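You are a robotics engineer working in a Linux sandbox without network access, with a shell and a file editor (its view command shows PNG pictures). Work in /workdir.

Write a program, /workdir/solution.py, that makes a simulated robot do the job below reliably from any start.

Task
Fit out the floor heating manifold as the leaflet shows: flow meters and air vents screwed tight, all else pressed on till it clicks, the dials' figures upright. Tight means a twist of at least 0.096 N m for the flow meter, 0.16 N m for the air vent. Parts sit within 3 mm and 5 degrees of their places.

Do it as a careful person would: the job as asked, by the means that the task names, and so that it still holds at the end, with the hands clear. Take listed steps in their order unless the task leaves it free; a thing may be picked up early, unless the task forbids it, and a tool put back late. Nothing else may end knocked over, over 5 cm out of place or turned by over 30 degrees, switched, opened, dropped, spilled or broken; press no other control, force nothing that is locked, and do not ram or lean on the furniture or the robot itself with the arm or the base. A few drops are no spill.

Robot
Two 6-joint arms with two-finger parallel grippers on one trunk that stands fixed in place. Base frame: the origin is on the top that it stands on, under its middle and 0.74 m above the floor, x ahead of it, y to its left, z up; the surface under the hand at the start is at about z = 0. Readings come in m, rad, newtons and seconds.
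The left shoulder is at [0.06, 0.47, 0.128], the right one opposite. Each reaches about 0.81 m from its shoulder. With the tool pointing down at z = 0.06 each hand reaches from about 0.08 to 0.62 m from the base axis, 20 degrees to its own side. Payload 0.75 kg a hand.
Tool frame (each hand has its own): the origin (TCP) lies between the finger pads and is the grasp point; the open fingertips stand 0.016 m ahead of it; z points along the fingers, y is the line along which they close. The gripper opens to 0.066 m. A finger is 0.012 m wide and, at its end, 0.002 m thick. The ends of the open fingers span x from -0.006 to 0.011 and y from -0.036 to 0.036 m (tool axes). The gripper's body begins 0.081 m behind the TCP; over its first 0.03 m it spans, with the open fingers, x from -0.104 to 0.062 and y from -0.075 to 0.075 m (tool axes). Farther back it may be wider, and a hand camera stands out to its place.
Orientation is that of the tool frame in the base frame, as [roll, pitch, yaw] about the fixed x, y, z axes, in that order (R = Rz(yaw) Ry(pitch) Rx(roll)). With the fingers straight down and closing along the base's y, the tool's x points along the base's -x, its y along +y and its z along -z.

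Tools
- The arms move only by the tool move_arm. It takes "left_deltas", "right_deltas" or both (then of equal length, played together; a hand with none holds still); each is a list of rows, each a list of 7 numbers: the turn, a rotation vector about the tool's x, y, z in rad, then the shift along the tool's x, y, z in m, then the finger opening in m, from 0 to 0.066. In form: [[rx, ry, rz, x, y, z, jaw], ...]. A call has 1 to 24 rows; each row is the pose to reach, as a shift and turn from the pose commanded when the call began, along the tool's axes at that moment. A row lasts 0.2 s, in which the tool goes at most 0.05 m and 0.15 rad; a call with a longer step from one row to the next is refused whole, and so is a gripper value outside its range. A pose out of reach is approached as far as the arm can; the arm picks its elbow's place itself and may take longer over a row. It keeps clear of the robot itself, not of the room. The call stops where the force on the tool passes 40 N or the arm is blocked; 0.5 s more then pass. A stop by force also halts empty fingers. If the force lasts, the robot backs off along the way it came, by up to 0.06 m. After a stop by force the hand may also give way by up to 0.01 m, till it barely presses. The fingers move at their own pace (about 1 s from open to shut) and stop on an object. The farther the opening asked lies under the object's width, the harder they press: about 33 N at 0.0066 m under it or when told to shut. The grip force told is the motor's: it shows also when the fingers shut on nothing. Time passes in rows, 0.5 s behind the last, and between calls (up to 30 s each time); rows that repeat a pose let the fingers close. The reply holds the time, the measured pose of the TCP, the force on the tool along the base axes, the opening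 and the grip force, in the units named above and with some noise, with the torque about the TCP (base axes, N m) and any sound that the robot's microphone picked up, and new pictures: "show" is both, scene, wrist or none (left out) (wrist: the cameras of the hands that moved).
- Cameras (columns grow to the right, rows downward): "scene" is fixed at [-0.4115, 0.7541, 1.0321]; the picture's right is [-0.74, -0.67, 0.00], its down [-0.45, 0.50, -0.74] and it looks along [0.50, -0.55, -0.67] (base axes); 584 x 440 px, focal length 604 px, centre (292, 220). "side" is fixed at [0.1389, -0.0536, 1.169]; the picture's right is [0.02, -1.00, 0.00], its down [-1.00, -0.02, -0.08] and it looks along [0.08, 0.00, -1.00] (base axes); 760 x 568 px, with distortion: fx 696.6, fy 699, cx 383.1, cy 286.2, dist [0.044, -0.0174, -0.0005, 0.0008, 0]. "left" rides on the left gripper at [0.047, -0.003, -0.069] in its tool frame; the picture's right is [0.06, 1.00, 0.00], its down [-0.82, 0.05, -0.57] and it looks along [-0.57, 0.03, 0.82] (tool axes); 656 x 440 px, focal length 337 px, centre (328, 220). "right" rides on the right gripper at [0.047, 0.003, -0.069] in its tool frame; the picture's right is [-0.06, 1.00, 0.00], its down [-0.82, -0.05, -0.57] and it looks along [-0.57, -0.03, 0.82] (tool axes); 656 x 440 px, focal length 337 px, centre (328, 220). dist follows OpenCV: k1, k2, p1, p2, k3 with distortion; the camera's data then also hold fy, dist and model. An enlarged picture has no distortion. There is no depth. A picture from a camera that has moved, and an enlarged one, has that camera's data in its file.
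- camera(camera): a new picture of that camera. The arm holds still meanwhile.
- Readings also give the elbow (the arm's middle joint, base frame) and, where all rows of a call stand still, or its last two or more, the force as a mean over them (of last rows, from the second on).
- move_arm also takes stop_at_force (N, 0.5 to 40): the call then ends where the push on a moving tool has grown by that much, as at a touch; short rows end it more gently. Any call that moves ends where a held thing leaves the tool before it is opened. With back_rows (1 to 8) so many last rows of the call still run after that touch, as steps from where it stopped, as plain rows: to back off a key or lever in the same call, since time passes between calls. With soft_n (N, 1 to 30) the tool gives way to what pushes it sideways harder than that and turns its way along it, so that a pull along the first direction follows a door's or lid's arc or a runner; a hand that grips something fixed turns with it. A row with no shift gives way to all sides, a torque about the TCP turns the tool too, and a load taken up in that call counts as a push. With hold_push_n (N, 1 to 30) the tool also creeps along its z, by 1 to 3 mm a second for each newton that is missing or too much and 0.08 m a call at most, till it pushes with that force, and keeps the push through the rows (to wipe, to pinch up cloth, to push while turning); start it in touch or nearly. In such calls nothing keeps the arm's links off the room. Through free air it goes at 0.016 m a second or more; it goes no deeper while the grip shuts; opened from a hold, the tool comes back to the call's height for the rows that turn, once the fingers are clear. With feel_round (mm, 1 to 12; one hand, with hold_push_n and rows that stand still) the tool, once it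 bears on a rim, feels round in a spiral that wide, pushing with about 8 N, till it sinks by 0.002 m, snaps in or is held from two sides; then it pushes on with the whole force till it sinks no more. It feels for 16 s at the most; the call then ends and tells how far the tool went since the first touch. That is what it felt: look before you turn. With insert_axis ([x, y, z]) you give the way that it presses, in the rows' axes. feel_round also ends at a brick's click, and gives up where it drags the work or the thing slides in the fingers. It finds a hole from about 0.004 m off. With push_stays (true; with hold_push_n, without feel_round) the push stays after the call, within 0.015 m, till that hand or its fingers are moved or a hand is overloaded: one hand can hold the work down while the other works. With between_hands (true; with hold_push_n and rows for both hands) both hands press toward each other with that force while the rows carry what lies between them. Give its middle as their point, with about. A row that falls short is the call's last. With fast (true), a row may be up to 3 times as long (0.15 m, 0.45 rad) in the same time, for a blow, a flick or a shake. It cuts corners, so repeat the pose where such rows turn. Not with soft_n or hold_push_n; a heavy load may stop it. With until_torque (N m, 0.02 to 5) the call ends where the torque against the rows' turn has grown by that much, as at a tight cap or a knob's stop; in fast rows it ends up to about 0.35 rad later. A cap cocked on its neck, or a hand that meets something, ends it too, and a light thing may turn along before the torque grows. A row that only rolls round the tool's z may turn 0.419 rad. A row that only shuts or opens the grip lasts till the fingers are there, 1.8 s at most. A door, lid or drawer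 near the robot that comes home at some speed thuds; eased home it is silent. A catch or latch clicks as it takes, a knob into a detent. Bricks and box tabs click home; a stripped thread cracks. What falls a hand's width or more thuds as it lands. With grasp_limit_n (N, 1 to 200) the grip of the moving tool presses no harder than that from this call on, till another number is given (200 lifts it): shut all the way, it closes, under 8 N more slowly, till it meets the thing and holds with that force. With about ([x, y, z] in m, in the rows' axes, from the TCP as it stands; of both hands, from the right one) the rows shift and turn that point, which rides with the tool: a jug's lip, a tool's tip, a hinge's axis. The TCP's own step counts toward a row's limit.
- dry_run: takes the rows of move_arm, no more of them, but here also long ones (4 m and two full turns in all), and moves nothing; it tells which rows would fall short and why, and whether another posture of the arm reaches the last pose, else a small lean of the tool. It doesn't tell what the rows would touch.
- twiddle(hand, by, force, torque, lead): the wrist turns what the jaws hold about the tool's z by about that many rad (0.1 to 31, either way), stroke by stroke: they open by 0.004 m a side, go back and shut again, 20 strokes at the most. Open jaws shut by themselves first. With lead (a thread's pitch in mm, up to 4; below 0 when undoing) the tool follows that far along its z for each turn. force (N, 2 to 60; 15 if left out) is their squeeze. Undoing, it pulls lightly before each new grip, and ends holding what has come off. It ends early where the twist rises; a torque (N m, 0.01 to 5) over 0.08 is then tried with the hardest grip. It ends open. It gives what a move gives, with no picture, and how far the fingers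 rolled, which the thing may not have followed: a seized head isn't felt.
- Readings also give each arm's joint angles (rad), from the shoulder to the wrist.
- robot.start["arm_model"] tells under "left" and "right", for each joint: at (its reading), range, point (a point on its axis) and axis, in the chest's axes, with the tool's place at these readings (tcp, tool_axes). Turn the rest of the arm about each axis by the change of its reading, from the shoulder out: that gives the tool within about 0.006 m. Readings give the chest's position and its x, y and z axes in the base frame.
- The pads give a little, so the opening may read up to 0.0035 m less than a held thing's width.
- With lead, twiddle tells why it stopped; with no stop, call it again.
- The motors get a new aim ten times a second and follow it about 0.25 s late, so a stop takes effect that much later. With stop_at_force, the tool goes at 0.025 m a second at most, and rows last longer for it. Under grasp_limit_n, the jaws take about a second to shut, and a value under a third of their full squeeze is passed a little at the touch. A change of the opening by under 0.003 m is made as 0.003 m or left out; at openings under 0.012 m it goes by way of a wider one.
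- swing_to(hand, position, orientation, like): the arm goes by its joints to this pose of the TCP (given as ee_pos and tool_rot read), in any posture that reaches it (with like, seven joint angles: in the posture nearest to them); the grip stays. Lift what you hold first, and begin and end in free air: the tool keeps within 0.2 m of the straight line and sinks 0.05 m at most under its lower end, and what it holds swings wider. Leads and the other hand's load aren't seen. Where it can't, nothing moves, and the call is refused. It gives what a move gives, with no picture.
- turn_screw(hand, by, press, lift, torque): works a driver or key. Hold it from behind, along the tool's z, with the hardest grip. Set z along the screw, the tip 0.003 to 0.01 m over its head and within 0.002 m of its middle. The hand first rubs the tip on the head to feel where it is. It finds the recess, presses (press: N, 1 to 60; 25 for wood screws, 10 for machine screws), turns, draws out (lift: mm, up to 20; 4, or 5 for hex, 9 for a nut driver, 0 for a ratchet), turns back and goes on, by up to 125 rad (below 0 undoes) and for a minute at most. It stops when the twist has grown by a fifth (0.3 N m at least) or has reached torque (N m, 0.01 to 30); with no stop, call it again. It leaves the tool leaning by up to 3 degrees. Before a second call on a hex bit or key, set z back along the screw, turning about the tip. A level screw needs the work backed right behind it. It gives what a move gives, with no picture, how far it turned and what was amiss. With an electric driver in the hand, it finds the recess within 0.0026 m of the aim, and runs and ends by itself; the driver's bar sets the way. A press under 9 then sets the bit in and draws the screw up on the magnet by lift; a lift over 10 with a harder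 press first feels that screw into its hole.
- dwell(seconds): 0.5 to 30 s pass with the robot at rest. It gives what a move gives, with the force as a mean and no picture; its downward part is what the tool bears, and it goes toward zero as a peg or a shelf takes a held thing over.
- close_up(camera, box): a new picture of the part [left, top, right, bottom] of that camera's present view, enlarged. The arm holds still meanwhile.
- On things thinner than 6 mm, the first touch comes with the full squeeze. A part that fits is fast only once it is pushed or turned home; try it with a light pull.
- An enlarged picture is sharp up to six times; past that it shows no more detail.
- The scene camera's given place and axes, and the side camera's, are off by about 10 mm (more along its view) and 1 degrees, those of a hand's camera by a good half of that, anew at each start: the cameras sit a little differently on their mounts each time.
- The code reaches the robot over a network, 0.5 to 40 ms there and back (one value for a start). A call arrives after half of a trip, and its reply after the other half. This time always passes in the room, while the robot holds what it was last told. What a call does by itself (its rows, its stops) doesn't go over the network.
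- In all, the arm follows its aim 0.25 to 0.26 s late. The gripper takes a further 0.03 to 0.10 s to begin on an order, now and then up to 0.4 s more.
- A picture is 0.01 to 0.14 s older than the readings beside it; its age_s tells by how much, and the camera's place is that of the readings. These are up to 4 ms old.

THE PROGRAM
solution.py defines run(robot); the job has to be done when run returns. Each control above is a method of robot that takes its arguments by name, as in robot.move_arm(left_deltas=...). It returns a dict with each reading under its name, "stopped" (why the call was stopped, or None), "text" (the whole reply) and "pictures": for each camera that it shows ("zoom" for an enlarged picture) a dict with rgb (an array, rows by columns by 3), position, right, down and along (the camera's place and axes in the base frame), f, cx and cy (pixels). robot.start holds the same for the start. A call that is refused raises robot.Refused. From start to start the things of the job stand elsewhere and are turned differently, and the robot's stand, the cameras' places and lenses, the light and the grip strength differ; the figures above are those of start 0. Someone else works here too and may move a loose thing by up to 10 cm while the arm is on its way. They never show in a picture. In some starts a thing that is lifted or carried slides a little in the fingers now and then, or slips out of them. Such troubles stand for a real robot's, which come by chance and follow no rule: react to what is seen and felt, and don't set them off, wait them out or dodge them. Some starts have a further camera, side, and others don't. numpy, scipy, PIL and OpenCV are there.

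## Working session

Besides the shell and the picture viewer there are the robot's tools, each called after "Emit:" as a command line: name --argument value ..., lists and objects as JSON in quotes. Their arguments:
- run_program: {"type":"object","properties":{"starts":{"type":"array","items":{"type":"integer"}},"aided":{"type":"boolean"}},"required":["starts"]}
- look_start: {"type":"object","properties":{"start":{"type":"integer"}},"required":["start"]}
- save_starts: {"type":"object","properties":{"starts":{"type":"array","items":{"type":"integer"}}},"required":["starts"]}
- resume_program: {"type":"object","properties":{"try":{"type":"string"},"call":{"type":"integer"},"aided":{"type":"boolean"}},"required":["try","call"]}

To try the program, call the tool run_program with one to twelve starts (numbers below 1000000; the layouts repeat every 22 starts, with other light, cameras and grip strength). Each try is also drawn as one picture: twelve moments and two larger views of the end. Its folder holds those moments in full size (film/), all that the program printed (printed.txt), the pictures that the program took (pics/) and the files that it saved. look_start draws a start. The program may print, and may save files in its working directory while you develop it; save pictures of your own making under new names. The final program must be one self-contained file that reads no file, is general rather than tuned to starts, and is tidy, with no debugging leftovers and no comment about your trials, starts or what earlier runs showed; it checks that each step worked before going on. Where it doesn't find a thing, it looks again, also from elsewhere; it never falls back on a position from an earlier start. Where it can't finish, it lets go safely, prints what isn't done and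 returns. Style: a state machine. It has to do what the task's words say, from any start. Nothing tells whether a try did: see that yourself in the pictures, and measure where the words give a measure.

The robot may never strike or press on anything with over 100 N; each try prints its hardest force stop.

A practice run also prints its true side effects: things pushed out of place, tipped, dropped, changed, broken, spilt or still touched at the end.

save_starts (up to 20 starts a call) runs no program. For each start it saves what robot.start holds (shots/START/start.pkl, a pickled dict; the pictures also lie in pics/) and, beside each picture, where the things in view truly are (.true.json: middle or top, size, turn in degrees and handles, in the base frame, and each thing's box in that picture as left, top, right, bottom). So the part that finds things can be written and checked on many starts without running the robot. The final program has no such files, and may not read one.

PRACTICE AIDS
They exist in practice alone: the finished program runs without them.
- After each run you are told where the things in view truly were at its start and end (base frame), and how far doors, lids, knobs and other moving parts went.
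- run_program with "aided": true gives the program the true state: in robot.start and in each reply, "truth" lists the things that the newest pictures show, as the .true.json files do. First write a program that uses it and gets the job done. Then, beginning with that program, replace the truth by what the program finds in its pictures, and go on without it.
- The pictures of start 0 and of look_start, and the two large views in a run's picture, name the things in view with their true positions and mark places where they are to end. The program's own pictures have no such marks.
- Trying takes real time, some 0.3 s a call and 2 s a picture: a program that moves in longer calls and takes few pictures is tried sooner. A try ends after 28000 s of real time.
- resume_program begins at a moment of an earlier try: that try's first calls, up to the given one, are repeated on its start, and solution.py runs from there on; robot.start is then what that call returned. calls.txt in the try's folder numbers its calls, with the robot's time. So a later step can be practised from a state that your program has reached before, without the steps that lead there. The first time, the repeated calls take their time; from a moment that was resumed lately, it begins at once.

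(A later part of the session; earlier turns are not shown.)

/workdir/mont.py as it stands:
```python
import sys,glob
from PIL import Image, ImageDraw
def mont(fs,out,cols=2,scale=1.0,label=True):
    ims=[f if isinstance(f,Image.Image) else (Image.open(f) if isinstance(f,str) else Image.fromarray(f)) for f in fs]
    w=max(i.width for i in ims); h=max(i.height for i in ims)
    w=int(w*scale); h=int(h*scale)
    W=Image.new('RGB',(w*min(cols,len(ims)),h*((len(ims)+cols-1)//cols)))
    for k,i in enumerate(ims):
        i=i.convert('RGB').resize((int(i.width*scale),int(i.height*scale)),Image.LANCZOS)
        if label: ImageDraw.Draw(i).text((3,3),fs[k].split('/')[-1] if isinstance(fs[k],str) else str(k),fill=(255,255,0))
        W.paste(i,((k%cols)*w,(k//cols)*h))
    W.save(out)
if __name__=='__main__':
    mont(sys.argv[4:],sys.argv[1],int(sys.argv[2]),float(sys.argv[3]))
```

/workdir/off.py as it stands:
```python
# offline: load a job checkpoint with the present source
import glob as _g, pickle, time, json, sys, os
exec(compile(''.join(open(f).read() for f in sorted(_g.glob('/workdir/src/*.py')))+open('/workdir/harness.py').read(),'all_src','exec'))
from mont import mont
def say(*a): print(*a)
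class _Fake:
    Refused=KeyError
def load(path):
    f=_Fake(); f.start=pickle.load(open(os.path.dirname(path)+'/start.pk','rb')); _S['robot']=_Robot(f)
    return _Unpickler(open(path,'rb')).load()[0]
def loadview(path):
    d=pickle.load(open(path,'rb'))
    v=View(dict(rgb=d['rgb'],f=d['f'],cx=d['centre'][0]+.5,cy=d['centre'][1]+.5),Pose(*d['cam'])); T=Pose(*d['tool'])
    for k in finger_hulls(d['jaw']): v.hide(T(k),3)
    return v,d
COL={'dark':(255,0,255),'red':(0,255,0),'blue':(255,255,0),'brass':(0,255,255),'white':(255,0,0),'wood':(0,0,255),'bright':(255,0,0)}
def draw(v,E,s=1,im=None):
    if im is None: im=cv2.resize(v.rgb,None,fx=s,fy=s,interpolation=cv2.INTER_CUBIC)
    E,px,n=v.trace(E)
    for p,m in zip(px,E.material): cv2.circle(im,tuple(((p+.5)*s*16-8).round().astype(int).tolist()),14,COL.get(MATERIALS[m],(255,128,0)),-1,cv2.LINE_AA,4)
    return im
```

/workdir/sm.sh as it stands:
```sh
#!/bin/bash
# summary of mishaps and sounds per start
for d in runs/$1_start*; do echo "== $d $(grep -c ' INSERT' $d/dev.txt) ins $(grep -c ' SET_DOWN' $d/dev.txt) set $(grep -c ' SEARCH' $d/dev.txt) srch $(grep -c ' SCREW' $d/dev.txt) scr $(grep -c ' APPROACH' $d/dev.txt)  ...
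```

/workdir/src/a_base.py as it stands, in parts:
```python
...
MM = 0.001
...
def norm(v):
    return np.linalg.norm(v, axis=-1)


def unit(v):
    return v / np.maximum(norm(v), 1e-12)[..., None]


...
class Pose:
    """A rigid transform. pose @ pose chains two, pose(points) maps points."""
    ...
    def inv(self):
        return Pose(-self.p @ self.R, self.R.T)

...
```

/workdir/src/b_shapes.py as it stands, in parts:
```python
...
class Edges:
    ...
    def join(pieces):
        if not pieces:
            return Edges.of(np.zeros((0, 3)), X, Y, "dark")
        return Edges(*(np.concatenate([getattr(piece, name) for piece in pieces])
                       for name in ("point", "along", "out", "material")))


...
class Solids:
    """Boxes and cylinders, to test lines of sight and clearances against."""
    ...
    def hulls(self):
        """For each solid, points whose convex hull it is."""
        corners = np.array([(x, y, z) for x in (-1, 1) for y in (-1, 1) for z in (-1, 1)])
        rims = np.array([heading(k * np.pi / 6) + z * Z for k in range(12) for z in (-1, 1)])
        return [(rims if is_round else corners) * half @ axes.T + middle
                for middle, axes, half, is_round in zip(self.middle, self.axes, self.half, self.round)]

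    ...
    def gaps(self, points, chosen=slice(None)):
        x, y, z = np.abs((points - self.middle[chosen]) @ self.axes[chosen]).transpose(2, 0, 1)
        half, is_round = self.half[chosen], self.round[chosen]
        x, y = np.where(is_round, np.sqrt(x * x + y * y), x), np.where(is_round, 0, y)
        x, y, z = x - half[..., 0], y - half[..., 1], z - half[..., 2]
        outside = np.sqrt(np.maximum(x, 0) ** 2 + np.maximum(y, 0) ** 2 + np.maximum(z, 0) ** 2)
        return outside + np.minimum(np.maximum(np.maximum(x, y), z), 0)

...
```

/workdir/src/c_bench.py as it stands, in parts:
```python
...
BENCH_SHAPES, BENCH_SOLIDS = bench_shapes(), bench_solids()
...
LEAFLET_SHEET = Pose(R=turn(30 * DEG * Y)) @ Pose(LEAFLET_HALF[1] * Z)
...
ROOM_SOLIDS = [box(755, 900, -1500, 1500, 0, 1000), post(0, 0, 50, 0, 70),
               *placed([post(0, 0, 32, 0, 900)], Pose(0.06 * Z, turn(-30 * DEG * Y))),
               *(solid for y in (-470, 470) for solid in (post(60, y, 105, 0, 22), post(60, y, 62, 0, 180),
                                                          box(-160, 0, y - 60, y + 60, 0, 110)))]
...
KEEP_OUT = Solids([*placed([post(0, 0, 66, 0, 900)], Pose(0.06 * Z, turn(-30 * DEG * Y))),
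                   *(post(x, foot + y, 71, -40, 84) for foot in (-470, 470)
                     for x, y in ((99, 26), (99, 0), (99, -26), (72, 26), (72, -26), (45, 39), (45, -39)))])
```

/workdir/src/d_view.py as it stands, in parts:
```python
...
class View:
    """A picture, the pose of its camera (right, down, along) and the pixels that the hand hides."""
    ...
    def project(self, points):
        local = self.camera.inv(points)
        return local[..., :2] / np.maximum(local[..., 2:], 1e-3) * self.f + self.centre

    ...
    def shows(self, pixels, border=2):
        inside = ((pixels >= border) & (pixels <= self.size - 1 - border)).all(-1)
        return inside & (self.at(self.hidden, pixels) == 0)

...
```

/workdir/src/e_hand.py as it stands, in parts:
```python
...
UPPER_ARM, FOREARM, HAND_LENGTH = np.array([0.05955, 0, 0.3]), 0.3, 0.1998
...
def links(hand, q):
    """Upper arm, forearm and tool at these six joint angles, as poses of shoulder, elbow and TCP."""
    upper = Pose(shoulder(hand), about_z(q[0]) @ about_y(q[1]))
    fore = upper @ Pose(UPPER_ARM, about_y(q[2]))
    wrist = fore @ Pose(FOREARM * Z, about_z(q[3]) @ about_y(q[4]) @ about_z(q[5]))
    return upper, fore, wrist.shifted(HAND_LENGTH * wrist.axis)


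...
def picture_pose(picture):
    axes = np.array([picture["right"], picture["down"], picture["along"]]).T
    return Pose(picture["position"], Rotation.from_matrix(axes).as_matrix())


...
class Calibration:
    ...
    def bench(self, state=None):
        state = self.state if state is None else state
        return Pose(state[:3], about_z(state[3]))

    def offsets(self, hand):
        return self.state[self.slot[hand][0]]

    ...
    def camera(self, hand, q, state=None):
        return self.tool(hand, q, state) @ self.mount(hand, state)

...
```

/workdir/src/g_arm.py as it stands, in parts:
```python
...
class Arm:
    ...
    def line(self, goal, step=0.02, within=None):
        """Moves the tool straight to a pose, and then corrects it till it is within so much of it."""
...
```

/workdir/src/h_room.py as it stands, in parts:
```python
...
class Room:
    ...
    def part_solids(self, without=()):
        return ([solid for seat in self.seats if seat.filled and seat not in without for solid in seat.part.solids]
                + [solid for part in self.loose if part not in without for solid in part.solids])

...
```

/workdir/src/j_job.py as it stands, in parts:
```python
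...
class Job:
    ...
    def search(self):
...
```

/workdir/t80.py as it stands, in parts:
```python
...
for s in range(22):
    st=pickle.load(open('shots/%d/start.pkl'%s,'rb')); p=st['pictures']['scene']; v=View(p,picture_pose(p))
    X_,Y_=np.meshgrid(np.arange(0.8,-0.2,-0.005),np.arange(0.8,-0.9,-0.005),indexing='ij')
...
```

```bash
cd /workdir && ./sm.sh 037 170 10; for d in runs/037_start*; do echo $d $(grep "seated .* dial" $d/dev.txt | sed 's/.*seated//' | cut -c1-90 | tr '\n' '|') $(grep " dial [-0-9]" $d/dev.txt | tail -1); done; ls runs/037_start104 | grep -v "^[ojv][0-9]"
```

```text
== runs/037_start104 20 ins 4 set 21 srch 6 scr 29 appr 26 sinks 14 snaps 91 free
996 #735 !! Could not take the part: a pose is out of reach.
== runs/037_start113 20 ins 6 set 5 srch 6 scr 30 appr 37 sinks 14 snaps 101 free
== runs/037_start114 20 ins 4 set 11 srch 6 scr 27 appr 26 sinks 14 snaps 92 free
520 #355 !! Could not bring the hand over the part: a pose is out of reach.
== runs/037_start115 20 ins 5 set 2 srch 6 scr 28 appr 33 sinks 14 snaps 80 free
== runs/037_start116 20 ins 4 set 3 srch 6 scr 29 appr 27 sinks 14 snaps 84 free
== runs/037_start117 20 ins 5 set 6 srch 6 scr 30 appr 29 sinks 14 snaps 97 free
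== runs/037_start118 20 ins 4 set 6 srch 6 scr 31 appr 32 sinks 14 snaps 93 free
463 #303 !! Could not take the part: stopped: stopped in row 1 (right hand): the held thing left the tool; the commanded pose is now the measured one.
1732 #1249 !! Could not press the part till it clicks: stopped: stopped in row 5 (right hand): the force on the tool passed its limit at 40 N (the readings are from after
== runs/037_start119 20 ins 4 set 4 srch 6 scr 28 appr 26 sinks 14 snaps 95 free
570 #399     seated flow meter 4 False 0.45 135 [-1.4 -0.1 -0.  -0.2  0.1  5.8]
== runs/037_start120 21 ins 3 set 12 srch 6 scr 26 appr 41 sinks 14 snaps 90 free
== runs/037_start121 20 ins 5 set 2 srch 6 scr 27 appr 27 sinks 14 snaps 89 free
== runs/037_start122 20 ins 5 set 7 srch 6 scr 30 appr 26 sinks 14 snaps 92 free
== runs/037_start126 20 ins 4 set 4 srch 6 scr 32 appr 29 sinks 14 snaps 84 free
1091 #796 !! Could not take the part: a pose is out of reach.
runs/037_start104 red dial on the flow bar True 0.73 177 [ 1.2 -0.9 0. -0.3 -0.1 -1. ]| blue dial on the return bar True 0.89 177 [-0.9 0.6 -0. 0.1 -0.1 -0.9]| 1614 #1230 dial -0.3
runs/037_start113 red dial on the flow bar True 0.87 177 [ 0.6 0.5 -0. 0.2 -0. -1.2]| blue dial on the return bar True 0.92 177 [ 1.3 -0.8 0. 0.3 -0.1 -0.9]| 1723 #1314 dial -0.2
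runs/037_start114 red dial on the flow bar True 0.89 177 [-0.6 0.6 -0. -0. -0. -1.1]| blue dial on the return bar True 0.95 177 [ 0.6 0.6 0. 0.1 0.2 -0.8]| 1644 #1233 dial 0.3
runs/037_start115 red dial on the flow bar True 0.88 177 [ 0.8 0.4 -0. 0. -0.6 -0.6]| blue dial on the return bar True 0.96 177 [ 0.5 -0.4 -0. -0.1 -0.9 -0.6]| 1554 #1233 dial -0.3
runs/037_start116 red dial on the flow bar True 0.95 177 [ 0.8 0.8 0. 0.8 -0.5 -0.7]| blue dial on the return bar True 0.89 177 [ 0.9 -1. 0. -0.1 -0.1 -0.6]| 1497 #1173 dial -0.3
runs/037_start117 red dial on the flow bar True 0.94 177 [-0.9 -0.3 0. 0.1 0.9 0.3]| blue dial on the return bar True 0.96 177 [ 0.3 0.4 -0. 1.2 -0.6 0.2]| 1629 #1249 dial 0.3
runs/037_start118 red dial on the flow bar True 0.93 177 [ 1.1 0. 0. 0.1 -0. -1.3]| blue dial on the return bar True 0.88 181 [ 0.5 -1.1 -0. -0.7 -0.9 0.2]| 1895 #1378 dial 0.5
runs/037_start119 red dial on the flow bar True 0.89 177 [ 0.5 0.9 0. 0.5 -0.3 -0.7]| blue dial on the return bar True 0.92 177 [ 1. -0.5 -0. -0. 0. -1.3]| 1468 #1149 dial -0.3
runs/037_start120 red dial on the flow bar True 0.81 177 [ 0.8 -1.9 -0. -0.6 -1. 0.1]| blue dial on the return bar True 0.93 177 [ 1.1 1.1 0. -0.1 0.1 -1. ]| 1605 #1257 dial 0.3
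runs/037_start121 red dial on the flow bar True 0.85 177 [ 1.6 1.1 0. 0.3 -0.3 -1.1]| blue dial on the return bar True 0.87 177 [ 1.4 -0.4 0. -0.1 0.1 -1.8]| 1503 #1194 dial 0.2
runs/037_start122 red dial on the flow bar True 0.90 177 [ 0.6 0.9 0. -0.1 0.2 -1.7]| blue dial on the return bar True 0.91 177 [-0.9 0.6 0. 0.1 -0.1 -0.4]| 1651 #1255 dial -0.3
runs/037_start126 red dial on the flow bar True 0.84 177 [ 0.2 -0.6 -0. -0.2 -0.1 -0.9]| blue dial on the return bar True 0.92 177 [-1.5 0.1 -0. 0.2 -0.2 -1.1]| 1607 #1248 dial 0.2
calls.txt
dev.txt
film
film.png
moves.pk
pics
printed.txt
solution.py
start.pk
```

View /workdir/runs/037_start104/film.png

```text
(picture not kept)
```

```bash
cd /workdir && python3 - <<'E'
import glob,re
for d in sorted(glob.glob('runs/037_start*')):
    out=[];cur=None
    for l in open(d+'/dev.txt'):
        m=re.search(r' SCREW (.*)',l)
        if m: cur=[m.group(1),[],0]; out.append(cur)
        m=re.search(r'turn (\d+) twist (\S+)',l)
        if m and cur: cur[1].append(float(m.group(2))); cur[2]+=int(m.group(1))
    print(d[-3:],' | '.join('%s %d° %s'%(n[0],a,'/'.join('%.2f'%x for x in t[-3:])) for n,t,a in out))
E
cat > t93.py <<'E'
exec(open('off.py').read())
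ims=[]
for d in sorted(_g.glob('runs/037_start*'))[::2]:
    best=(0,None)
    u,w=np.meshgrid(np.linspace(215,-215,640)*MM,np.linspace(152,-152,452)*MM)
    for f in sorted(_g.glob(d+'/v*.pk'))[6:]:
        v,D=loadview(f); P=Pose(*D['leaflet'])@LEAFLET_SHEET
        pts=P(np.stack([0*u,u,w],-1)[::20,::20]); px=v.project(pts); ok=v.shows(px)&(v.camera.inv(pts)[...,2]>0.05)
        s=ok.mean()**4*abs(unit(v.camera.p-P.p)@P.R[:,0])/norm(v.camera.p-P.p)
        if s>best[0]: best=(s,v,P)
    _,v,P=best
    ims.append(cv2.remap(v.rgb,v.project(P(np.stack([0*u,u,w],-1))).astype(np.float32),None,cv2.INTER_CUBIC))
cv2.imwrite('v/a.png',np.vstack([np.hstack(ims[i:i+2]) for i in (0,2,4)])[...,::-1])
E
python3 t93.py
```

```text
104 f 1130° 0.21/0.26/0.31 | f 1150° 0.10/0.28/0.26 | f 1140° 0.32/0.24/0.14 | f 1130° 0.19/0.18/0.32 | a 1150° 0.34/0.39/0.44 | a 1130° 0.49/0.30/0.43
113 f 1130° 0.21/0.27/0.28 | f 1120° 0.19/0.15/0.15 | f 1130° 0.18/0.20/0.31 | f 1150° 0.37/0.14/0.25 | a 1150° 0.55/0.48/0.28 | a 1150° 0.35/0.37/0.46
114 f 1150° 0.31/0.19/0.22 | f 1180° 0.27/0.20/0.33 | f 1150° 0.24/0.26/0.32 | f 1140° 0.21/0.11/0.30 | a 1130° 0.34/0.39/0.62 | a 1180° 0.35/0.43/0.52
115 f 1120° 0.13/0.21/0.25 | f 1130° 0.16/0.16/0.26 | f 1130° 0.23/0.25/0.29 | f 1130° 0.17/0.25/0.26 | a 1130° 0.38/0.38/0.35 | a 1150° 0.36/0.41/0.50
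116 f 1130° 0.22/0.32/0.27 | f 1130° 0.21/0.22/0.32 | f 1190° 0.29/0.11/0.23 | f 1130° 0.21/0.27/0.20 | a 1130° 0.51/0.29/0.44 | a 1150° 0.35/0.36/0.40
117 f 1130° 0.24/0.27/0.30 | f 1130° 0.19/0.22/0.30 | f 1120° 0.29/0.16/0.18 | f 1150° 0.31/0.25/0.20 | a 1130° 0.32/0.48/0.49 | a 1180° 0.34/0.34/0.45
118 f 1100° 0.14/0.16/0.21 | f 1130° 0.27/0.27/0.28 | f 1240° 0.04/0.11/0.15 | f 1120° 0.17/0.21/0.27 | a 1150° 0.32/0.34/0.40 | a 1150° 0.29/0.40/0.44
119 f 1170° 0.15/0.22/0.24 | f 1180° 0.28/0.18/0.21 | f 1130° 0.35/0.21/0.29 | f 1170° 0.27/0.14/0.24 | a 1180° 0.60/0.44/0.36 | a 1130° 0.63/0.37/0.37
120 f 1130° 0.30/0.20/0.32 | f 1150° 0.22/0.25/0.33 | f 1150° 0.20/0.20/0.35 | f 1160° 0.26/0.10/0.16 | a 1130° 0.28/0.40/0.36 | a 1130° 0.53/0.37/0.32
121 f 1130° 0.19/0.28/0.29 | f 1130° 0.19/0.16/0.30 | f 1120° 0.28/0.08/0.15 | f 1180° 0.28/0.23/0.23 | a 1130° 0.50/0.30/0.48 | a 1130° 0.41/0.50/0.55
122 f 1130° 0.20/0.28/0.27 | f 1170° 0.11/0.27/0.26 | f 1130° 0.18/0.18/0.33 | f 1180° 0.06/0.01/0.23 | a 1130° 0.26/0.55/0.65 | a 1130° 0.25/0.63/0.50
126 f 1130° 0.16/0.27/0.19 | f 1130° 0.33/0.21/0.23 | f 1130° 0.22/0.23/0.32 | f 1180° 0.26/0.08/0.24 | a 1150° 0.39/0.53/0.49 | a 1130° 0.50/0.54/0.37
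```

View /workdir/v/a.png

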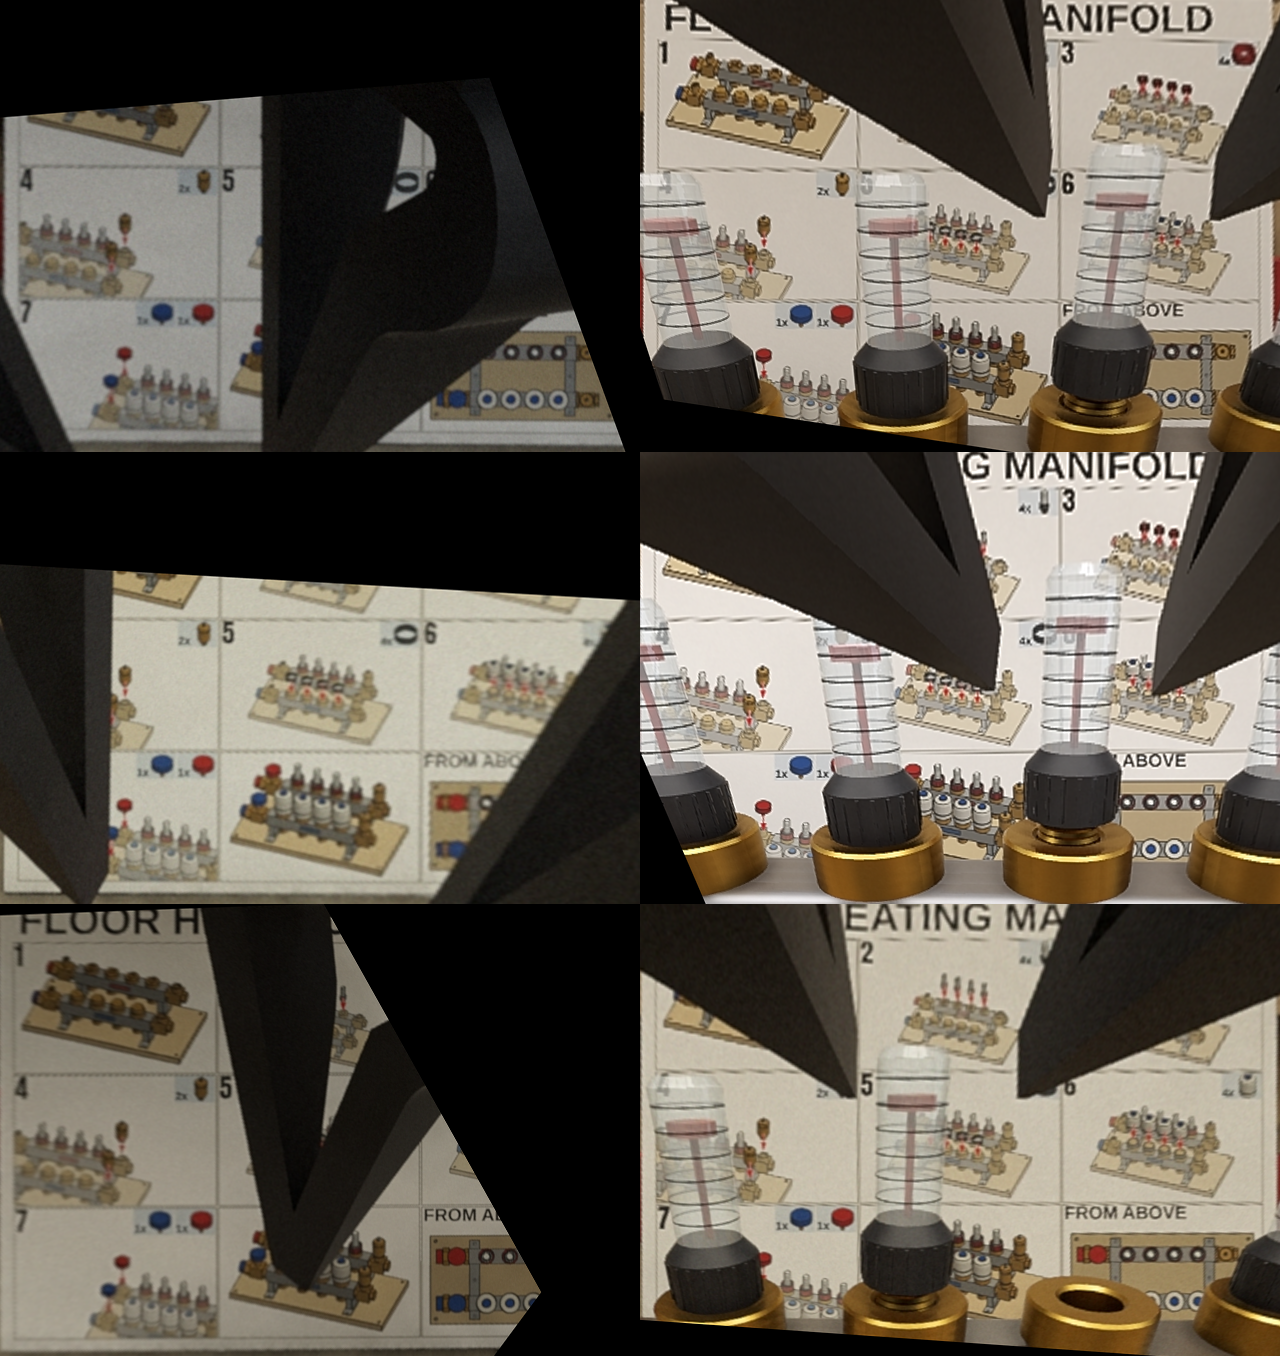

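```bash
cd /workdir && python3 - <<'E'
import re
for d,k in (('118',2),('122',3),('113',1),('121',2)):
    n=-1;on=False;T=[]
    for l in open('runs/037_start%s/dev.txt'%d):
        if ' SCREW ' in l: n+=1; on=n==k
        if on and 'strokes' in l: print(d,l.strip()[10:])
        m=re.search(r'turn (\d+) twist (\S+) z (\S+) jaw (\S+)',l)
        if on and m: T.append('%s:%s'%(m.group(1),m.group(2)))
        if on and 'seated' in l: print(' '.join(T)); print(l.strip()); on=False
E
grep -h "strokes" runs/037_start*/dev.txt | awk '{print $6}' | sort | uniq -c
```

```text
118    strokes left lean -22 angle 90
118    strokes right lean -32 angle 120
90:-0.10 30:0.01 90:-0.20 30:-0.09 90:-0.02 30:-0.02 90:-0.14 30:0.06 90:-0.05 30:0.02 90:-0.13 30:0.05 50:-0.08 50:-0.04 20:-0.03 50:-0.11 50:-0.03 20:-0.05 50:-0.03 50:0.00 20:0.06 50:0.05 50:0.20 20:0.04 20:0.11 20:0.15
672 #441     seated flow meter 2 True 0.96 134 [ 0.8 -0.1 -0.  -0.   0.4  0.4]
122    strokes left lean -22 angle 140
122    strokes right lean -22 angle 130
90:-0.02 50:0.01 90:-0.03 50:0.00 90:-0.09 50:-0.09 90:0.01 50:0.01 90:-0.07 50:0.05 50:-0.02 50:0.03 40:0.01 50:-0.04 50:-0.05 40:-0.00 50:-0.06 50:0.13 20:0.20 20:0.08 20:0.06 20:0.01 20:0.23
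675 #469     seated flow meter 3 True 0.92 131 [ 0.3  0.7 -0.   0.3 -0.3 -0.7]
113    strokes left lean -12 angle 110
113    strokes right lean -22 angle 130
90:-0.02 20:0.06 90:0.07 20:0.04 90:-0.00 20:0.01 90:-0.00 20:-0.04 90:0.01 20:0.05 90:0.02 20:0.01 90:0.01 20:0.00 50:-0.02 50:0.01 10:0.02 50:-0.02 50:-0.00 10:0.04 50:-0.01 50:0.19 10:0.15 20:0.15
413 #286     seated flow meter 3 True 0.98 132 [-0.  -0.3  0.   0.3 -0.1  0.2]
121    strokes left lean -32 angle 90
121    strokes right lean -12 angle 120
90:-0.04 30:-0.02 90:-0.01 30:0.05 90:0.01 30:0.01 90:-0.01 30:-0.01 90:-0.02 30:-0.01 90:-0.01 30:-0.03 50:-0.03 50:-0.03 20:0.02 50:-0.02 50:0.01 20:-0.02 50:-0.04 50:0.11 20:0.28 20:0.08 20:0.15
466 #325     seated flow meter 1 True 0.95 130 [-0.1 -0.2  0.   0.1  0.1  0.4]
     13 -12
     11 -22
     27 -32
     90 0
     11 3,
      1 4,
      3 42
```

```bash
cd /workdir && grep -B12 -A8 "!! Could not" runs/037_start104/dev.txt | grep -v "look [lr]" | cut -c1-230; echo; grep -B4 -A5 "!! Could not" runs/037_start114/dev.txt | cut -c1-230; echo; grep -B9 -A8 "!! Could not take" runs/037_start118/dev.txt | grep -v "look [lr]"| cut -c1-230; grep -h "heard" runs/037_start*/dev.txt | grep -v snap | cut -c1-200
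```

```text
985 #726   pick ('right', 'air vent [-169.  189.   15.] tilt 90 d1.3', 'lean 60 w30 ', 'spin 180', 'score 3.1')
985 #726 APPROACH 
988 #727       ! move_arm ['the right forearm leant on something, up to 8 N']
989 #728       ! move_arm ['the right forearm leant on something, up to 5 N']
989 #729     scan missing [0, 0, 0, 1, 1, 0, 0] interest 415 + [] - ['air vent [145. 417.  15.] tilt 90 d0.8']
989 #729 GRASP 
990 #730       ! move_arm ['the right forearm leant on something, up to 6 N']
992 #733       ! move_arm ['the right forearm leant on something, up to 5 N']
995 #734       ! move_arm ['the right forearm leant on something, up to 6 N']
996 #735       ! move_arm ["right hand out of reach, approached as far as the arm can: row 2 (row 2: the arm would meet the robot's body; short by 0.004 m and 0.0 rad)"]
996 #735 !! Could not take the part: a pose is out of reach.
996 #735 RECOVER 
998 #737       ! move_arm ['the right forearm leant on something, up to 9 N']
999 #738       ! move_arm ['the right forearm leant on something, up to 5 N']
999 #739     scan missing [0, 0, 0, 1, 1, 0, 0] interest 415 + [] - []
999 #739 PLAN 
999 #739   pick ('right', 'air vent [-170.  189.   15.] tilt 90 d0.7', 'lean 60 w30 ', 'spin 170', 'score 2.7')
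999 #739 APPROACH 

514 #354 PLAN 
514 #354   pick ('left', 'flow meter [-309.  296.   11.] tilt 96 d7.2', 'lean 110 w16 relay', 'spin 170', 'score 2.5')
514 #354 APPROACH 
520 #355       ! move_arm ["left hand out of reach, approached as far as the arm can: row 11 (row 11: the arm would meet the robot's body; short by 0.006 m and 0.0 rad)"]
520 #355 !! Could not bring the hand over the part: a pose is out of reach.
520 #355 RECOVER 
523 #359     look l free
523 #359     scan missing [0, 0, 1, 0, 0, 0, 0] interest 192 + ['blue dial [-258.  238.   18.] tilt 0 d1.9'] - []
523 #359 PLAN 
523 #359   pick ('left', 'flow meter [-306.  297.   11.] tilt 96 d1.7', 'lean -130 w16 relay', 'spin 0', 'score 2.3')

446 #291 PLAN 
446 #291   pick ('right', 'flow meter [-159.   -1.   11.] tilt 96 d0.8', 'lean -60 w16 ', 'spin 0', 'score 4.0')
446 #291 APPROACH 
455 #295     scan missing [1, 0, 0, 0, 2, 0, 0] interest 408 + [] - []
455 #295 GRASP 
460 #300       line z 17.9 [-0.3  0.4 -0.6] F [-1.7 -3.   1.8]
463 #303       ! move_arm ['stopped in row 1 (right hand): the held thing left the tool; the commanded pose is now the measured one']
463 #303 !! Could not take the part: stopped: stopped in row 1 (right hand): the held thing left the tool; the commanded pose is now the measured one.
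463 #303 RECOVER 
466 #307     scan missing [1, 0, 0, 0, 2, 0, 0] interest 711 + ['flow meter [-158.  -30.   11.] tilt 96 d1.4'] - ['flow meter [-158.   -1.   11.] tilt 96 d0.9']
466 #307 PLAN 
466 #307   pick ('right', 'flow meter [-158.  -30.   11.] tilt 96 d1.4', 'lean 50 w16 ', 'spin 180', 'score 3.6')
466 #307 APPROACH 
472 #311     scan missing [1, 0, 0, 0, 2, 0, 0] interest 711 + [] - []
```

```bash
cd /workdir && grep -H "leant" runs/03[4-7]_start*/dev.txt | sed 's/runs\///; s/\/dev.txt//' | cut -c1-170; echo; grep -h "      ! " runs/03[4-7]_start*/dev.txt | sed 's/.*! [a-z_]* //; s/[0-9.]\+/N/g' | cut -c1-140 | sort | uniq -c | sort -rn | head -30
```

```text
037_start104:988 #727       ! move_arm ['the right forearm leant on something, up to 8 N']
037_start104:989 #728       ! move_arm ['the right forearm leant on something, up to 5 N']
037_start104:990 #730       ! move_arm ['the right forearm leant on something, up to 6 N']
037_start104:992 #733       ! move_arm ['the right forearm leant on something, up to 5 N']
037_start104:995 #734       ! move_arm ['the right forearm leant on something, up to 6 N']
037_start104:998 #737       ! move_arm ['the right forearm leant on something, up to 9 N']
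037_start104:999 #738       ! move_arm ['the right forearm leant on something, up to 5 N']
037_start104:1000 #740       ! swing_to ['the right forearm leant on something, up to 4 N']
037_start126:1083 #788       ! move_arm ['the right forearm leant on something, up to 7 N']
037_start126:1084 #789       ! move_arm ['the right forearm leant on something, up to 6 N']
037_start126:1086 #791       ! move_arm ['the right forearm leant on something, up to 6 N']
037_start126:1090 #795       ! move_arm ['the right forearm leant on something, up to 11 N']
037_start126:1091 #796       ! move_arm ["right hand out of reach, approached as far as the arm can: row 2 (row 2: the arm would meet the robot's body; short by 0.006 m a
037_start126:1092 #797       ! move_arm ['the right forearm leant on something, up to 5 N']
037_start126:1093 #798       ! move_arm ["right hand out of reach, approached as far as the arm can: row 4 (row 4: the arm would meet the robot's body; short by 0.003 m a
037_start126:1094 #799       ! move_arm ['the right forearm leant on something, up to 5 N']
037_start126:1096 #801       ! swing_to ['the right forearm leant on something, up to 6 N']

    624 ['heard: snap']
     15 ['the right forearm leant on something, up to N N']
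      9 ['stopped in row N (right hand): the force on the tool passed its limit at N N (the readings are from after the stop); the commanded pose is
      7 ['heard: thud', 'stopped in row N (right hand): the held thing left the tool; the commanded pose is now the measured one']
      5 ['heard: thud', 'stopped in row N (left hand): the held thing left the tool; the commanded pose is now the measured one']
      5 ['heard: pop']
      3 ['stopped in row N (right hand): the held thing left the tool; the commanded pose is now the measured one']
      2 ['stopped in row N (left hand): the held thing left the tool; the commanded pose is now the measured one']
      2 ["right hand out of reach, approached as far as the arm can: row N (row N: the arm would meet the robot's body; short by N m and N rad)", 't
      1 ['stopped in row N (right hand): the arm was blocked (hand on something outside); the commanded pose is now the measured one']
      1 ['stopped in row N (left hand): the force on the tool passed its limit at N N (the readings are from after the stop); the commanded pose is 
      1 ['heard: thud']
      1 ['heard: snap, snap']
      1 ['heard: snap', 'stopped in row N (right hand): the force on the tool passed its limit at N N (the readings are from after the stop); the co
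      1 ["right hand out of reach, approached as far as the arm can: row N (row N: the arm would meet the robot's body; short by N m and N rad)"]
      1 ["left hand out of reach, approached as far as the arm can: row N (row N: the arm would meet the robot's body; short by N m and N rad)"]
```

```bash
cd /workdir && cat > t94.py <<'E'
exec(open('off.py').read())
np.set_printoptions(precision=3)
for d,j,a,b in (('runs/037_start104/','j0729.pk',726,748),('runs/037_start126/','j0790.pk',787,808)):
    js=sorted(_g.glob(d+'j*.pk')); job=load([x for x in js if x>=d+j][0]); room=job.room; cal=room.calibration
    S=Solids(ROOM_SOLIDS); f=open(d+'moves.pk','rb')
    try:
        while 1:
            m=pickle.load(f)
            if a<m[0]<b:
                q=m[4]; up,fore,tool=links(m[2],q+cal.offsets(m[2]))
                pts=np.r_[fore(np.outer(np.linspace(0,FOREARM,61),Z))]; g=S.gaps(pts); k=np.unravel_index(g.argmin(),g.shape)
                B=Solids(BENCH_SOLIDS+room.part_solids()); gb=B.gaps(cal.bench().inv(pts)); kb=np.unravel_index(gb.argmin(),gb.shape)
                gk=KEEP_OUT.gaps(links(m[2],q)[1](np.outer(np.linspace(0,FOREARM,61),Z))).min()
                print(m[0],m[1],q,'room gap %.0f solid %d at %d'%(g.min()*1e3,k[0],k[1]*5),pts[k[1]],'bench %.0f at %d'%(gb.min()*1e3,kb[1]*5),'keep %.0f'%(gk*1e3),'lag',(m[3][-1]-q)[:3],'F',m[5])
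    except EOFError: pass
E
python3 t94.py; ls runs/037_start104/film runs/037_start126/film
```

```text
727 APPROACH [ 1.641  0.863  0.822 -0.403  1.225  1.145] room gap 77 solid 2 at 220 [0.017 0.016 0.247] bench 214 at 45 keep 54 lag [ 0.022 -0.    -0.001] F [1.2 1.7 2.5]
728 APPROACH [ 1.641  0.863  0.822 -0.403  1.225  1.145] room gap 77 solid 2 at 220 [0.017 0.016 0.247] bench 214 at 45 keep 54 lag [ 0.022 -0.    -0.001] F [0.2 2.1 1.6]
730 GRASP [ 1.628  0.929  0.78  -0.406  1.19   1.145] room gap 71 solid 2 at 210 [0.023 0.015 0.225] bench 200 at 300 keep 48 lag [ 0.016 -0.008 -0.008] F [ 0.5 -5.8  0.3]
731 GRASP [ 1.628  0.93   0.78  -0.406  1.19   1.145] room gap 71 solid 2 at 210 [0.023 0.015 0.225] bench 200 at 300 keep 48 lag [ 0.016 -0.008 -0.008] F [ 1.3 -4.7  0.3]
733 GRASP [ 1.625  0.931  0.798 -0.402  1.177  1.141] room gap 71 solid 2 at 210 [0.025 0.014 0.221] bench 194 at 300 keep 47 lag [ 0.018 -0.026 -0.005] F [1.1 9.  0.3]
734 GRASP [ 1.626  0.928  0.793 -0.407  1.189  1.151] room gap 71 solid 2 at 210 [0.024 0.014 0.223] bench 197 at 300 keep 48 lag [ 0.033 -0.037 -0.017] F [ 1.7 -0.8 -2.5]
735 GRASP [ 1.626  0.927  0.792 -0.407  1.189  1.151] room gap 71 solid 2 at 210 [0.024 0.014 0.223] bench 197 at 300 keep 48 lag [ 0.048 -0.007 -0.016] F [ 1.   1.3 -2.1]
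736 RECOVER [ 1.627  0.927  0.792 -0.407  1.189  1.151] room gap 71 solid 2 at 210 [0.024 0.014 0.223] bench 198 at 300 keep 48 lag [-0.  0.  0.] F [ 1.3  2.6 -2.2]
737 RECOVER [ 1.661  0.792  0.839 -0.412  1.242  1.161] room gap 83 solid 2 at 230 [0.007 0.015 0.277] bench 232 at 45 keep 60 lag [ 0.001  0.005 -0.007] F [ 0.  12.5  0.4]
738 RECOVER [ 1.661  0.792  0.84  -0.412  1.242  1.161] room gap 83 solid 2 at 230 [0.007 0.015 0.277] bench 232 at 45 keep 60 lag [ 0.001  0.005 -0.007] F [ 0.  12.5  0.7]
741 APPROACH [ 1.63   0.709  1.118 -0.37   0.948  1.244] room gap 82 solid 2 at 260 [0.021 0.023 0.245] bench 226 at 300 keep 58 lag [ 0.    -0.042  0.008] F [-0.5  8.9 -1. ]
742 APPROACH [ 1.63   0.709  1.119 -0.37   0.948  1.244] room gap 82 solid 2 at 260 [0.021 0.023 0.245] bench 227 at 300 keep 58 lag [ 0.    -0.041  0.007] F [-1.3  9.1 -1.5]
744 GRASP [ 1.612  0.783  1.064 -0.373  0.92   1.239] room gap 79 solid 2 at 245 [0.03  0.021 0.226] bench 205 at 300 keep 56 lag [-0.    -0.01  -0.009] F [ 0.4 -7.7  0.1]
745 GRASP [ 1.612  0.783  1.064 -0.373  0.919  1.238] room gap 79 solid 2 at 245 [0.03  0.021 0.226] bench 205 at 300 keep 56 lag [-0.    -0.01  -0.008] F [ 0.6 -5.9  1. ]
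747 GRASP [ 1.612  0.783  1.064 -0.373  0.918  1.239] room gap 79 solid 2 at 245 [0.03  0.021 0.226] bench 205 at 300 keep 56 lag [ 0.001 -0.023  0.007] F [0.  3.8 0.4]
788 APPROACH [ 1.641  0.867  0.81  -0.401  1.229  1.145] room gap 77 solid 2 at 220 [0.016 0.017 0.247] bench 214 at 40 keep 54 lag [ 0.021 -0.004  0.009] F [0.2 2.6 3.2]
789 APPROACH [ 1.641  0.867  0.812 -0.401  1.229  1.146] room gap 77 solid 2 at 220 [0.016 0.017 0.247] bench 214 at 45 keep 54 lag [ 0.021 -0.004  0.007] F [0.  1.2 2. ]
791 GRASP [ 1.629  0.927  0.78  -0.408  1.187  1.134] room gap 71 solid 2 at 210 [0.023 0.015 0.226] bench 201 at 300 keep 48 lag [ 0.014 -0.011  0.001] F [ 0.4 -4.7  0.3]
792 GRASP [ 1.629  0.927  0.78  -0.408  1.187  1.134] room gap 71 solid 2 at 210 [0.023 0.015 0.226] bench 201 at 300 keep 48 lag [ 0.014 -0.011  0.001] F [ 0.3 -3.6  1.5]
794 GRASP [ 1.628  0.943  0.759 -0.407  1.209  1.157] room gap 70 solid 2 at 205 [0.023 0.012 0.223] bench 198 at 300 keep 47 lag [ 0.016 -0.011 -0.001] F [ 0.9 -9.2  0.9]
795 GRASP [ 1.627  0.937  0.773 -0.409  1.198  1.168] room gap 70 solid 2 at 210 [0.023 0.016 0.222] bench 197 at 300 keep 47 lag [ 0.032 -0.038  0.002] F [ 0.7 11.  -0.6]
796 GRASP [ 1.627  0.936  0.775 -0.409  1.197  1.168] room gap 70 solid 2 at 210 [0.023 0.016 0.222] bench 197 at 300 keep 47 lag [ 0.048 -0.037  0.003] F [ 1.1  9.6 -1.1]
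797 RECOVER [ 1.627  0.936  0.775 -0.409  1.197  1.168] room gap 71 solid 2 at 210 [0.023 0.016 0.222] bench 197 at 300 keep 48 lag [-0.  0.  0.] F [ 0.2  9.1 -0.2]
798 RECOVER [ 1.656  0.825  0.799 -0.415  1.264  1.178] room gap 82 solid 2 at 225 [0.009 0.016 0.27 ] bench 226 at 40 keep 59 lag [ 0.007 -0.02   0.019] F [-0.8 12.2  0.3]
799 RECOVER [ 1.656  0.82   0.806 -0.414  1.264  1.179] room gap 82 solid 2 at 225 [0.009 0.015 0.27 ] bench 226 at 40 keep 59 lag [-0.     0.005 -0.007] F [ 1.  12.  -0.4]
802 APPROACH [ 1.634  0.718  1.11  -0.378  0.957  1.274] room gap 79 solid 2 at 255 [0.019 0.02  0.244] bench 227 at 100 keep 55 lag [-0.    -0.045  0.006] F [-0.7  8.9 -1.3]
803 APPROACH [ 1.634  0.717  1.112 -0.378  0.956  1.274] room gap 79 solid 2 at 260 [0.019 0.025 0.243] bench 227 at 100 keep 55 lag [-0.    -0.044  0.004] F [-0.1  9.  -1.9]
805 GRASP [ 1.615  0.782  1.072 -0.376  0.911  1.254] room gap 77 solid 2 at 245 [0.029 0.021 0.224] bench 204 at 300 keep 54 lag [-0.002 -0.009 -0.018] F [ 0.2 -7.   0.9]
806 GRASP [ 1.615  0.782  1.072 -0.376  0.911  1.254] room gap 77 solid 2 at 245 [0.029 0.021 0.224] bench 204 at 300 keep 54 lag [-0.002 -0.009 -0.018] F [ 0.8 -6.   0.4]
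runs/037_start104/film:
00_0s.png
01_69s.png
02_106s.png
03_174s.png
04_249s.png
05_385s.png
06_535s.png
07_777s.png
08_907s.png
09_1122s.png
10_1313s.png
11_1618s.png

runs/037_start126/film:
00_0s.png
01_62s.png
02_100s.png
03_159s.png
04_252s.png
05_398s.png
06_547s.png
07_753s.png
08_927s.png
09_1141s.png
10_1332s.png
11_1611s.png
```

```bash
cd /workdir && cat > t95.py <<'E'
exec(open('off.py').read())
d='runs/037_start104/'
st=pickle.load(open(d+'start.pk','rb')); ims=[]
for name in ('scene','side'):
    if name not in st['pictures']: continue
    p=st['pictures'][name]; v=View(p,picture_pose(p)); s=2 if name=='scene' else 1.55
    im=cv2.resize(p['rgb'],None,fx=s,fy=s,interpolation=cv2.INTER_CUBIC); im=(255*(im/255.)**0.6).astype(np.uint8)
    for h in Solids(ROOM_SOLIDS[1:3]).hulls():
        h=h[h[:,2]<0.9]
        cv2.polylines(im,[cv2.convexHull((v.project(h)*s).round().astype(np.int32))],True,(255,0,0),1)
    for q in ([1.626,0.928,0.793,-0.407,1.189,1.151],[1.661,0.792,0.839,-0.412,1.242,1.161]):
        up,fore,tool=links('right',np.array(q)); P=np.array([up.p,fore.p,fore(FOREARM*Z),tool.p])
        cv2.polylines(im,[(v.project(P)*s).round().astype(np.int32)],False,(0,255,0),1)
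    ims.append(im[:880])
cv2.imwrite('v/a.png',np.hstack(ims)[...,::-1])
E
python3 t95.py
```

```text
(no output)
```

View /workdir/v/a.png

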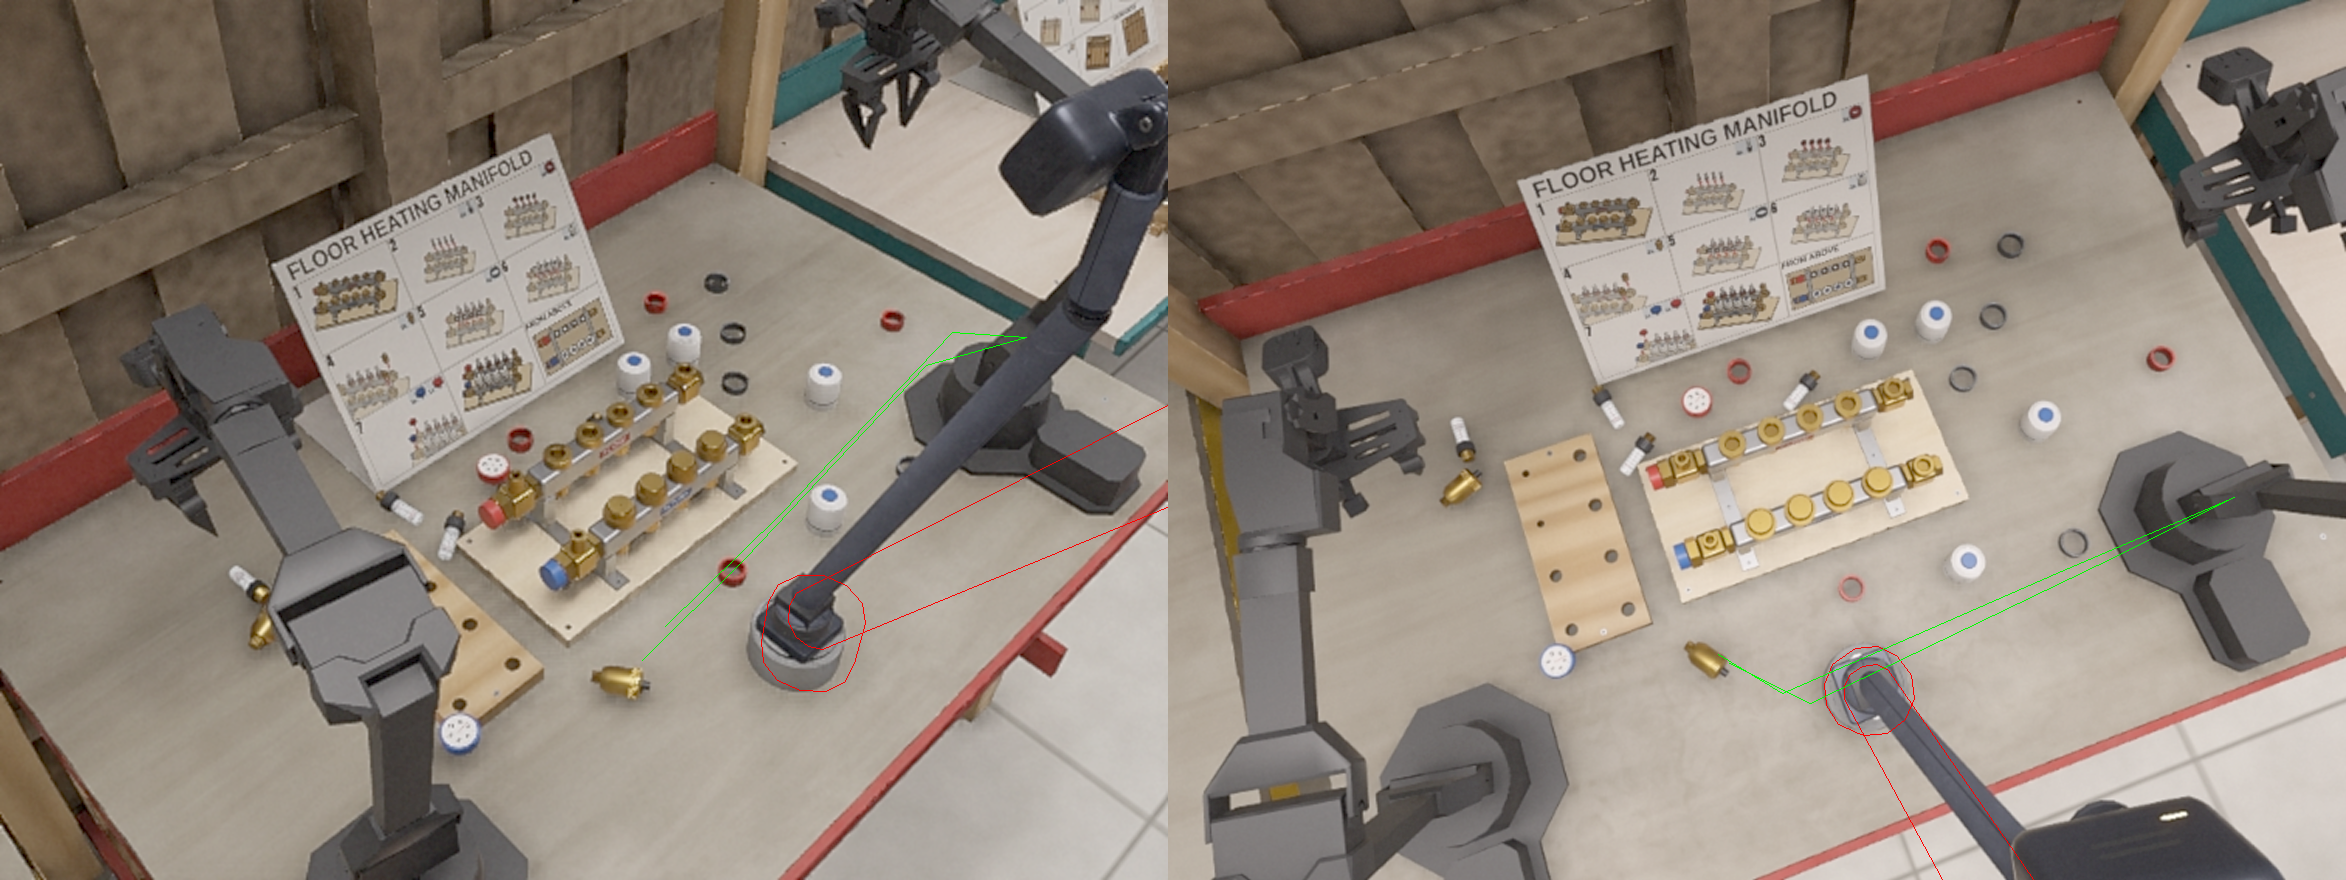

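```bash
cd /workdir && cat > t96.py <<'E'
exec(open('off.py').read())
# median of the y=0 plane as seen from the scene camera over many starts
xs=np.arange(-400,300,1.)*MM; zs=np.arange(950,-50,-1.)*MM
G=np.stack(np.meshgrid(xs,0,zs,indexing='xy'),-1)[0].transpose(1,0,2)
ims=[];cams=[]
for n in range(40):
    st=pickle.load(open('shots/%d/start.pkl'%n,'rb')); p=st['pictures']['scene']; v=View(p,picture_pose(p)); cams.append(v.camera.p)
    px=v.project(G); im=cv2.remap(p['rgb'],px.astype(np.float32),None,cv2.INTER_LINEAR).astype(np.float32); im/=np.median(p['rgb'])/128; im[~v.shows(px)]=np.nan; ims.append(im)
print(np.array(cams).round(2)[:14])
im=np.nan_to_num(np.nanmedian(ims,0)); im=(255*np.clip(im/200,0,1)**0.6).astype(np.uint8)
for x in range(-400,300,100): cv2.line(im,(x+400,0),(x+400,1000),(0,255,0),1); cv2.putText(im,str(x),(x+402,990),0,.45,(255,255,0),1)
for z in range(0,950,100): cv2.line(im,(0,950-z),(700,950-z),(0,255,0),1); cv2.putText(im,str(z),(2,948-z),0,.45,(255,255,0),1)
cv2.imwrite('v/a.png',im[...,::-1])
E
python3 t96.py 2>/dev/null
```

```text
[[-0.4  0.8  1. ]
 [-0.4 -0.9  0.9]
 [-0.  -0.7  0.9]
 [-0.3 -0.5  0.9]
 [-0.3 -0.8  1.2]
 [ 0.2 -0.8  0.8]
 [ 0.8  0.4  0.9]
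 [ 0.   0.5  0.9]
 [-0.1  0.6  1.3]
 [-0.2  0.6  1.2]
 [ 0.7  0.4  0.9]
 [-0.2  0.5  1.2]
 [-0.4  0.6  1.2]
 [-0.   0.5  1. ]]
```

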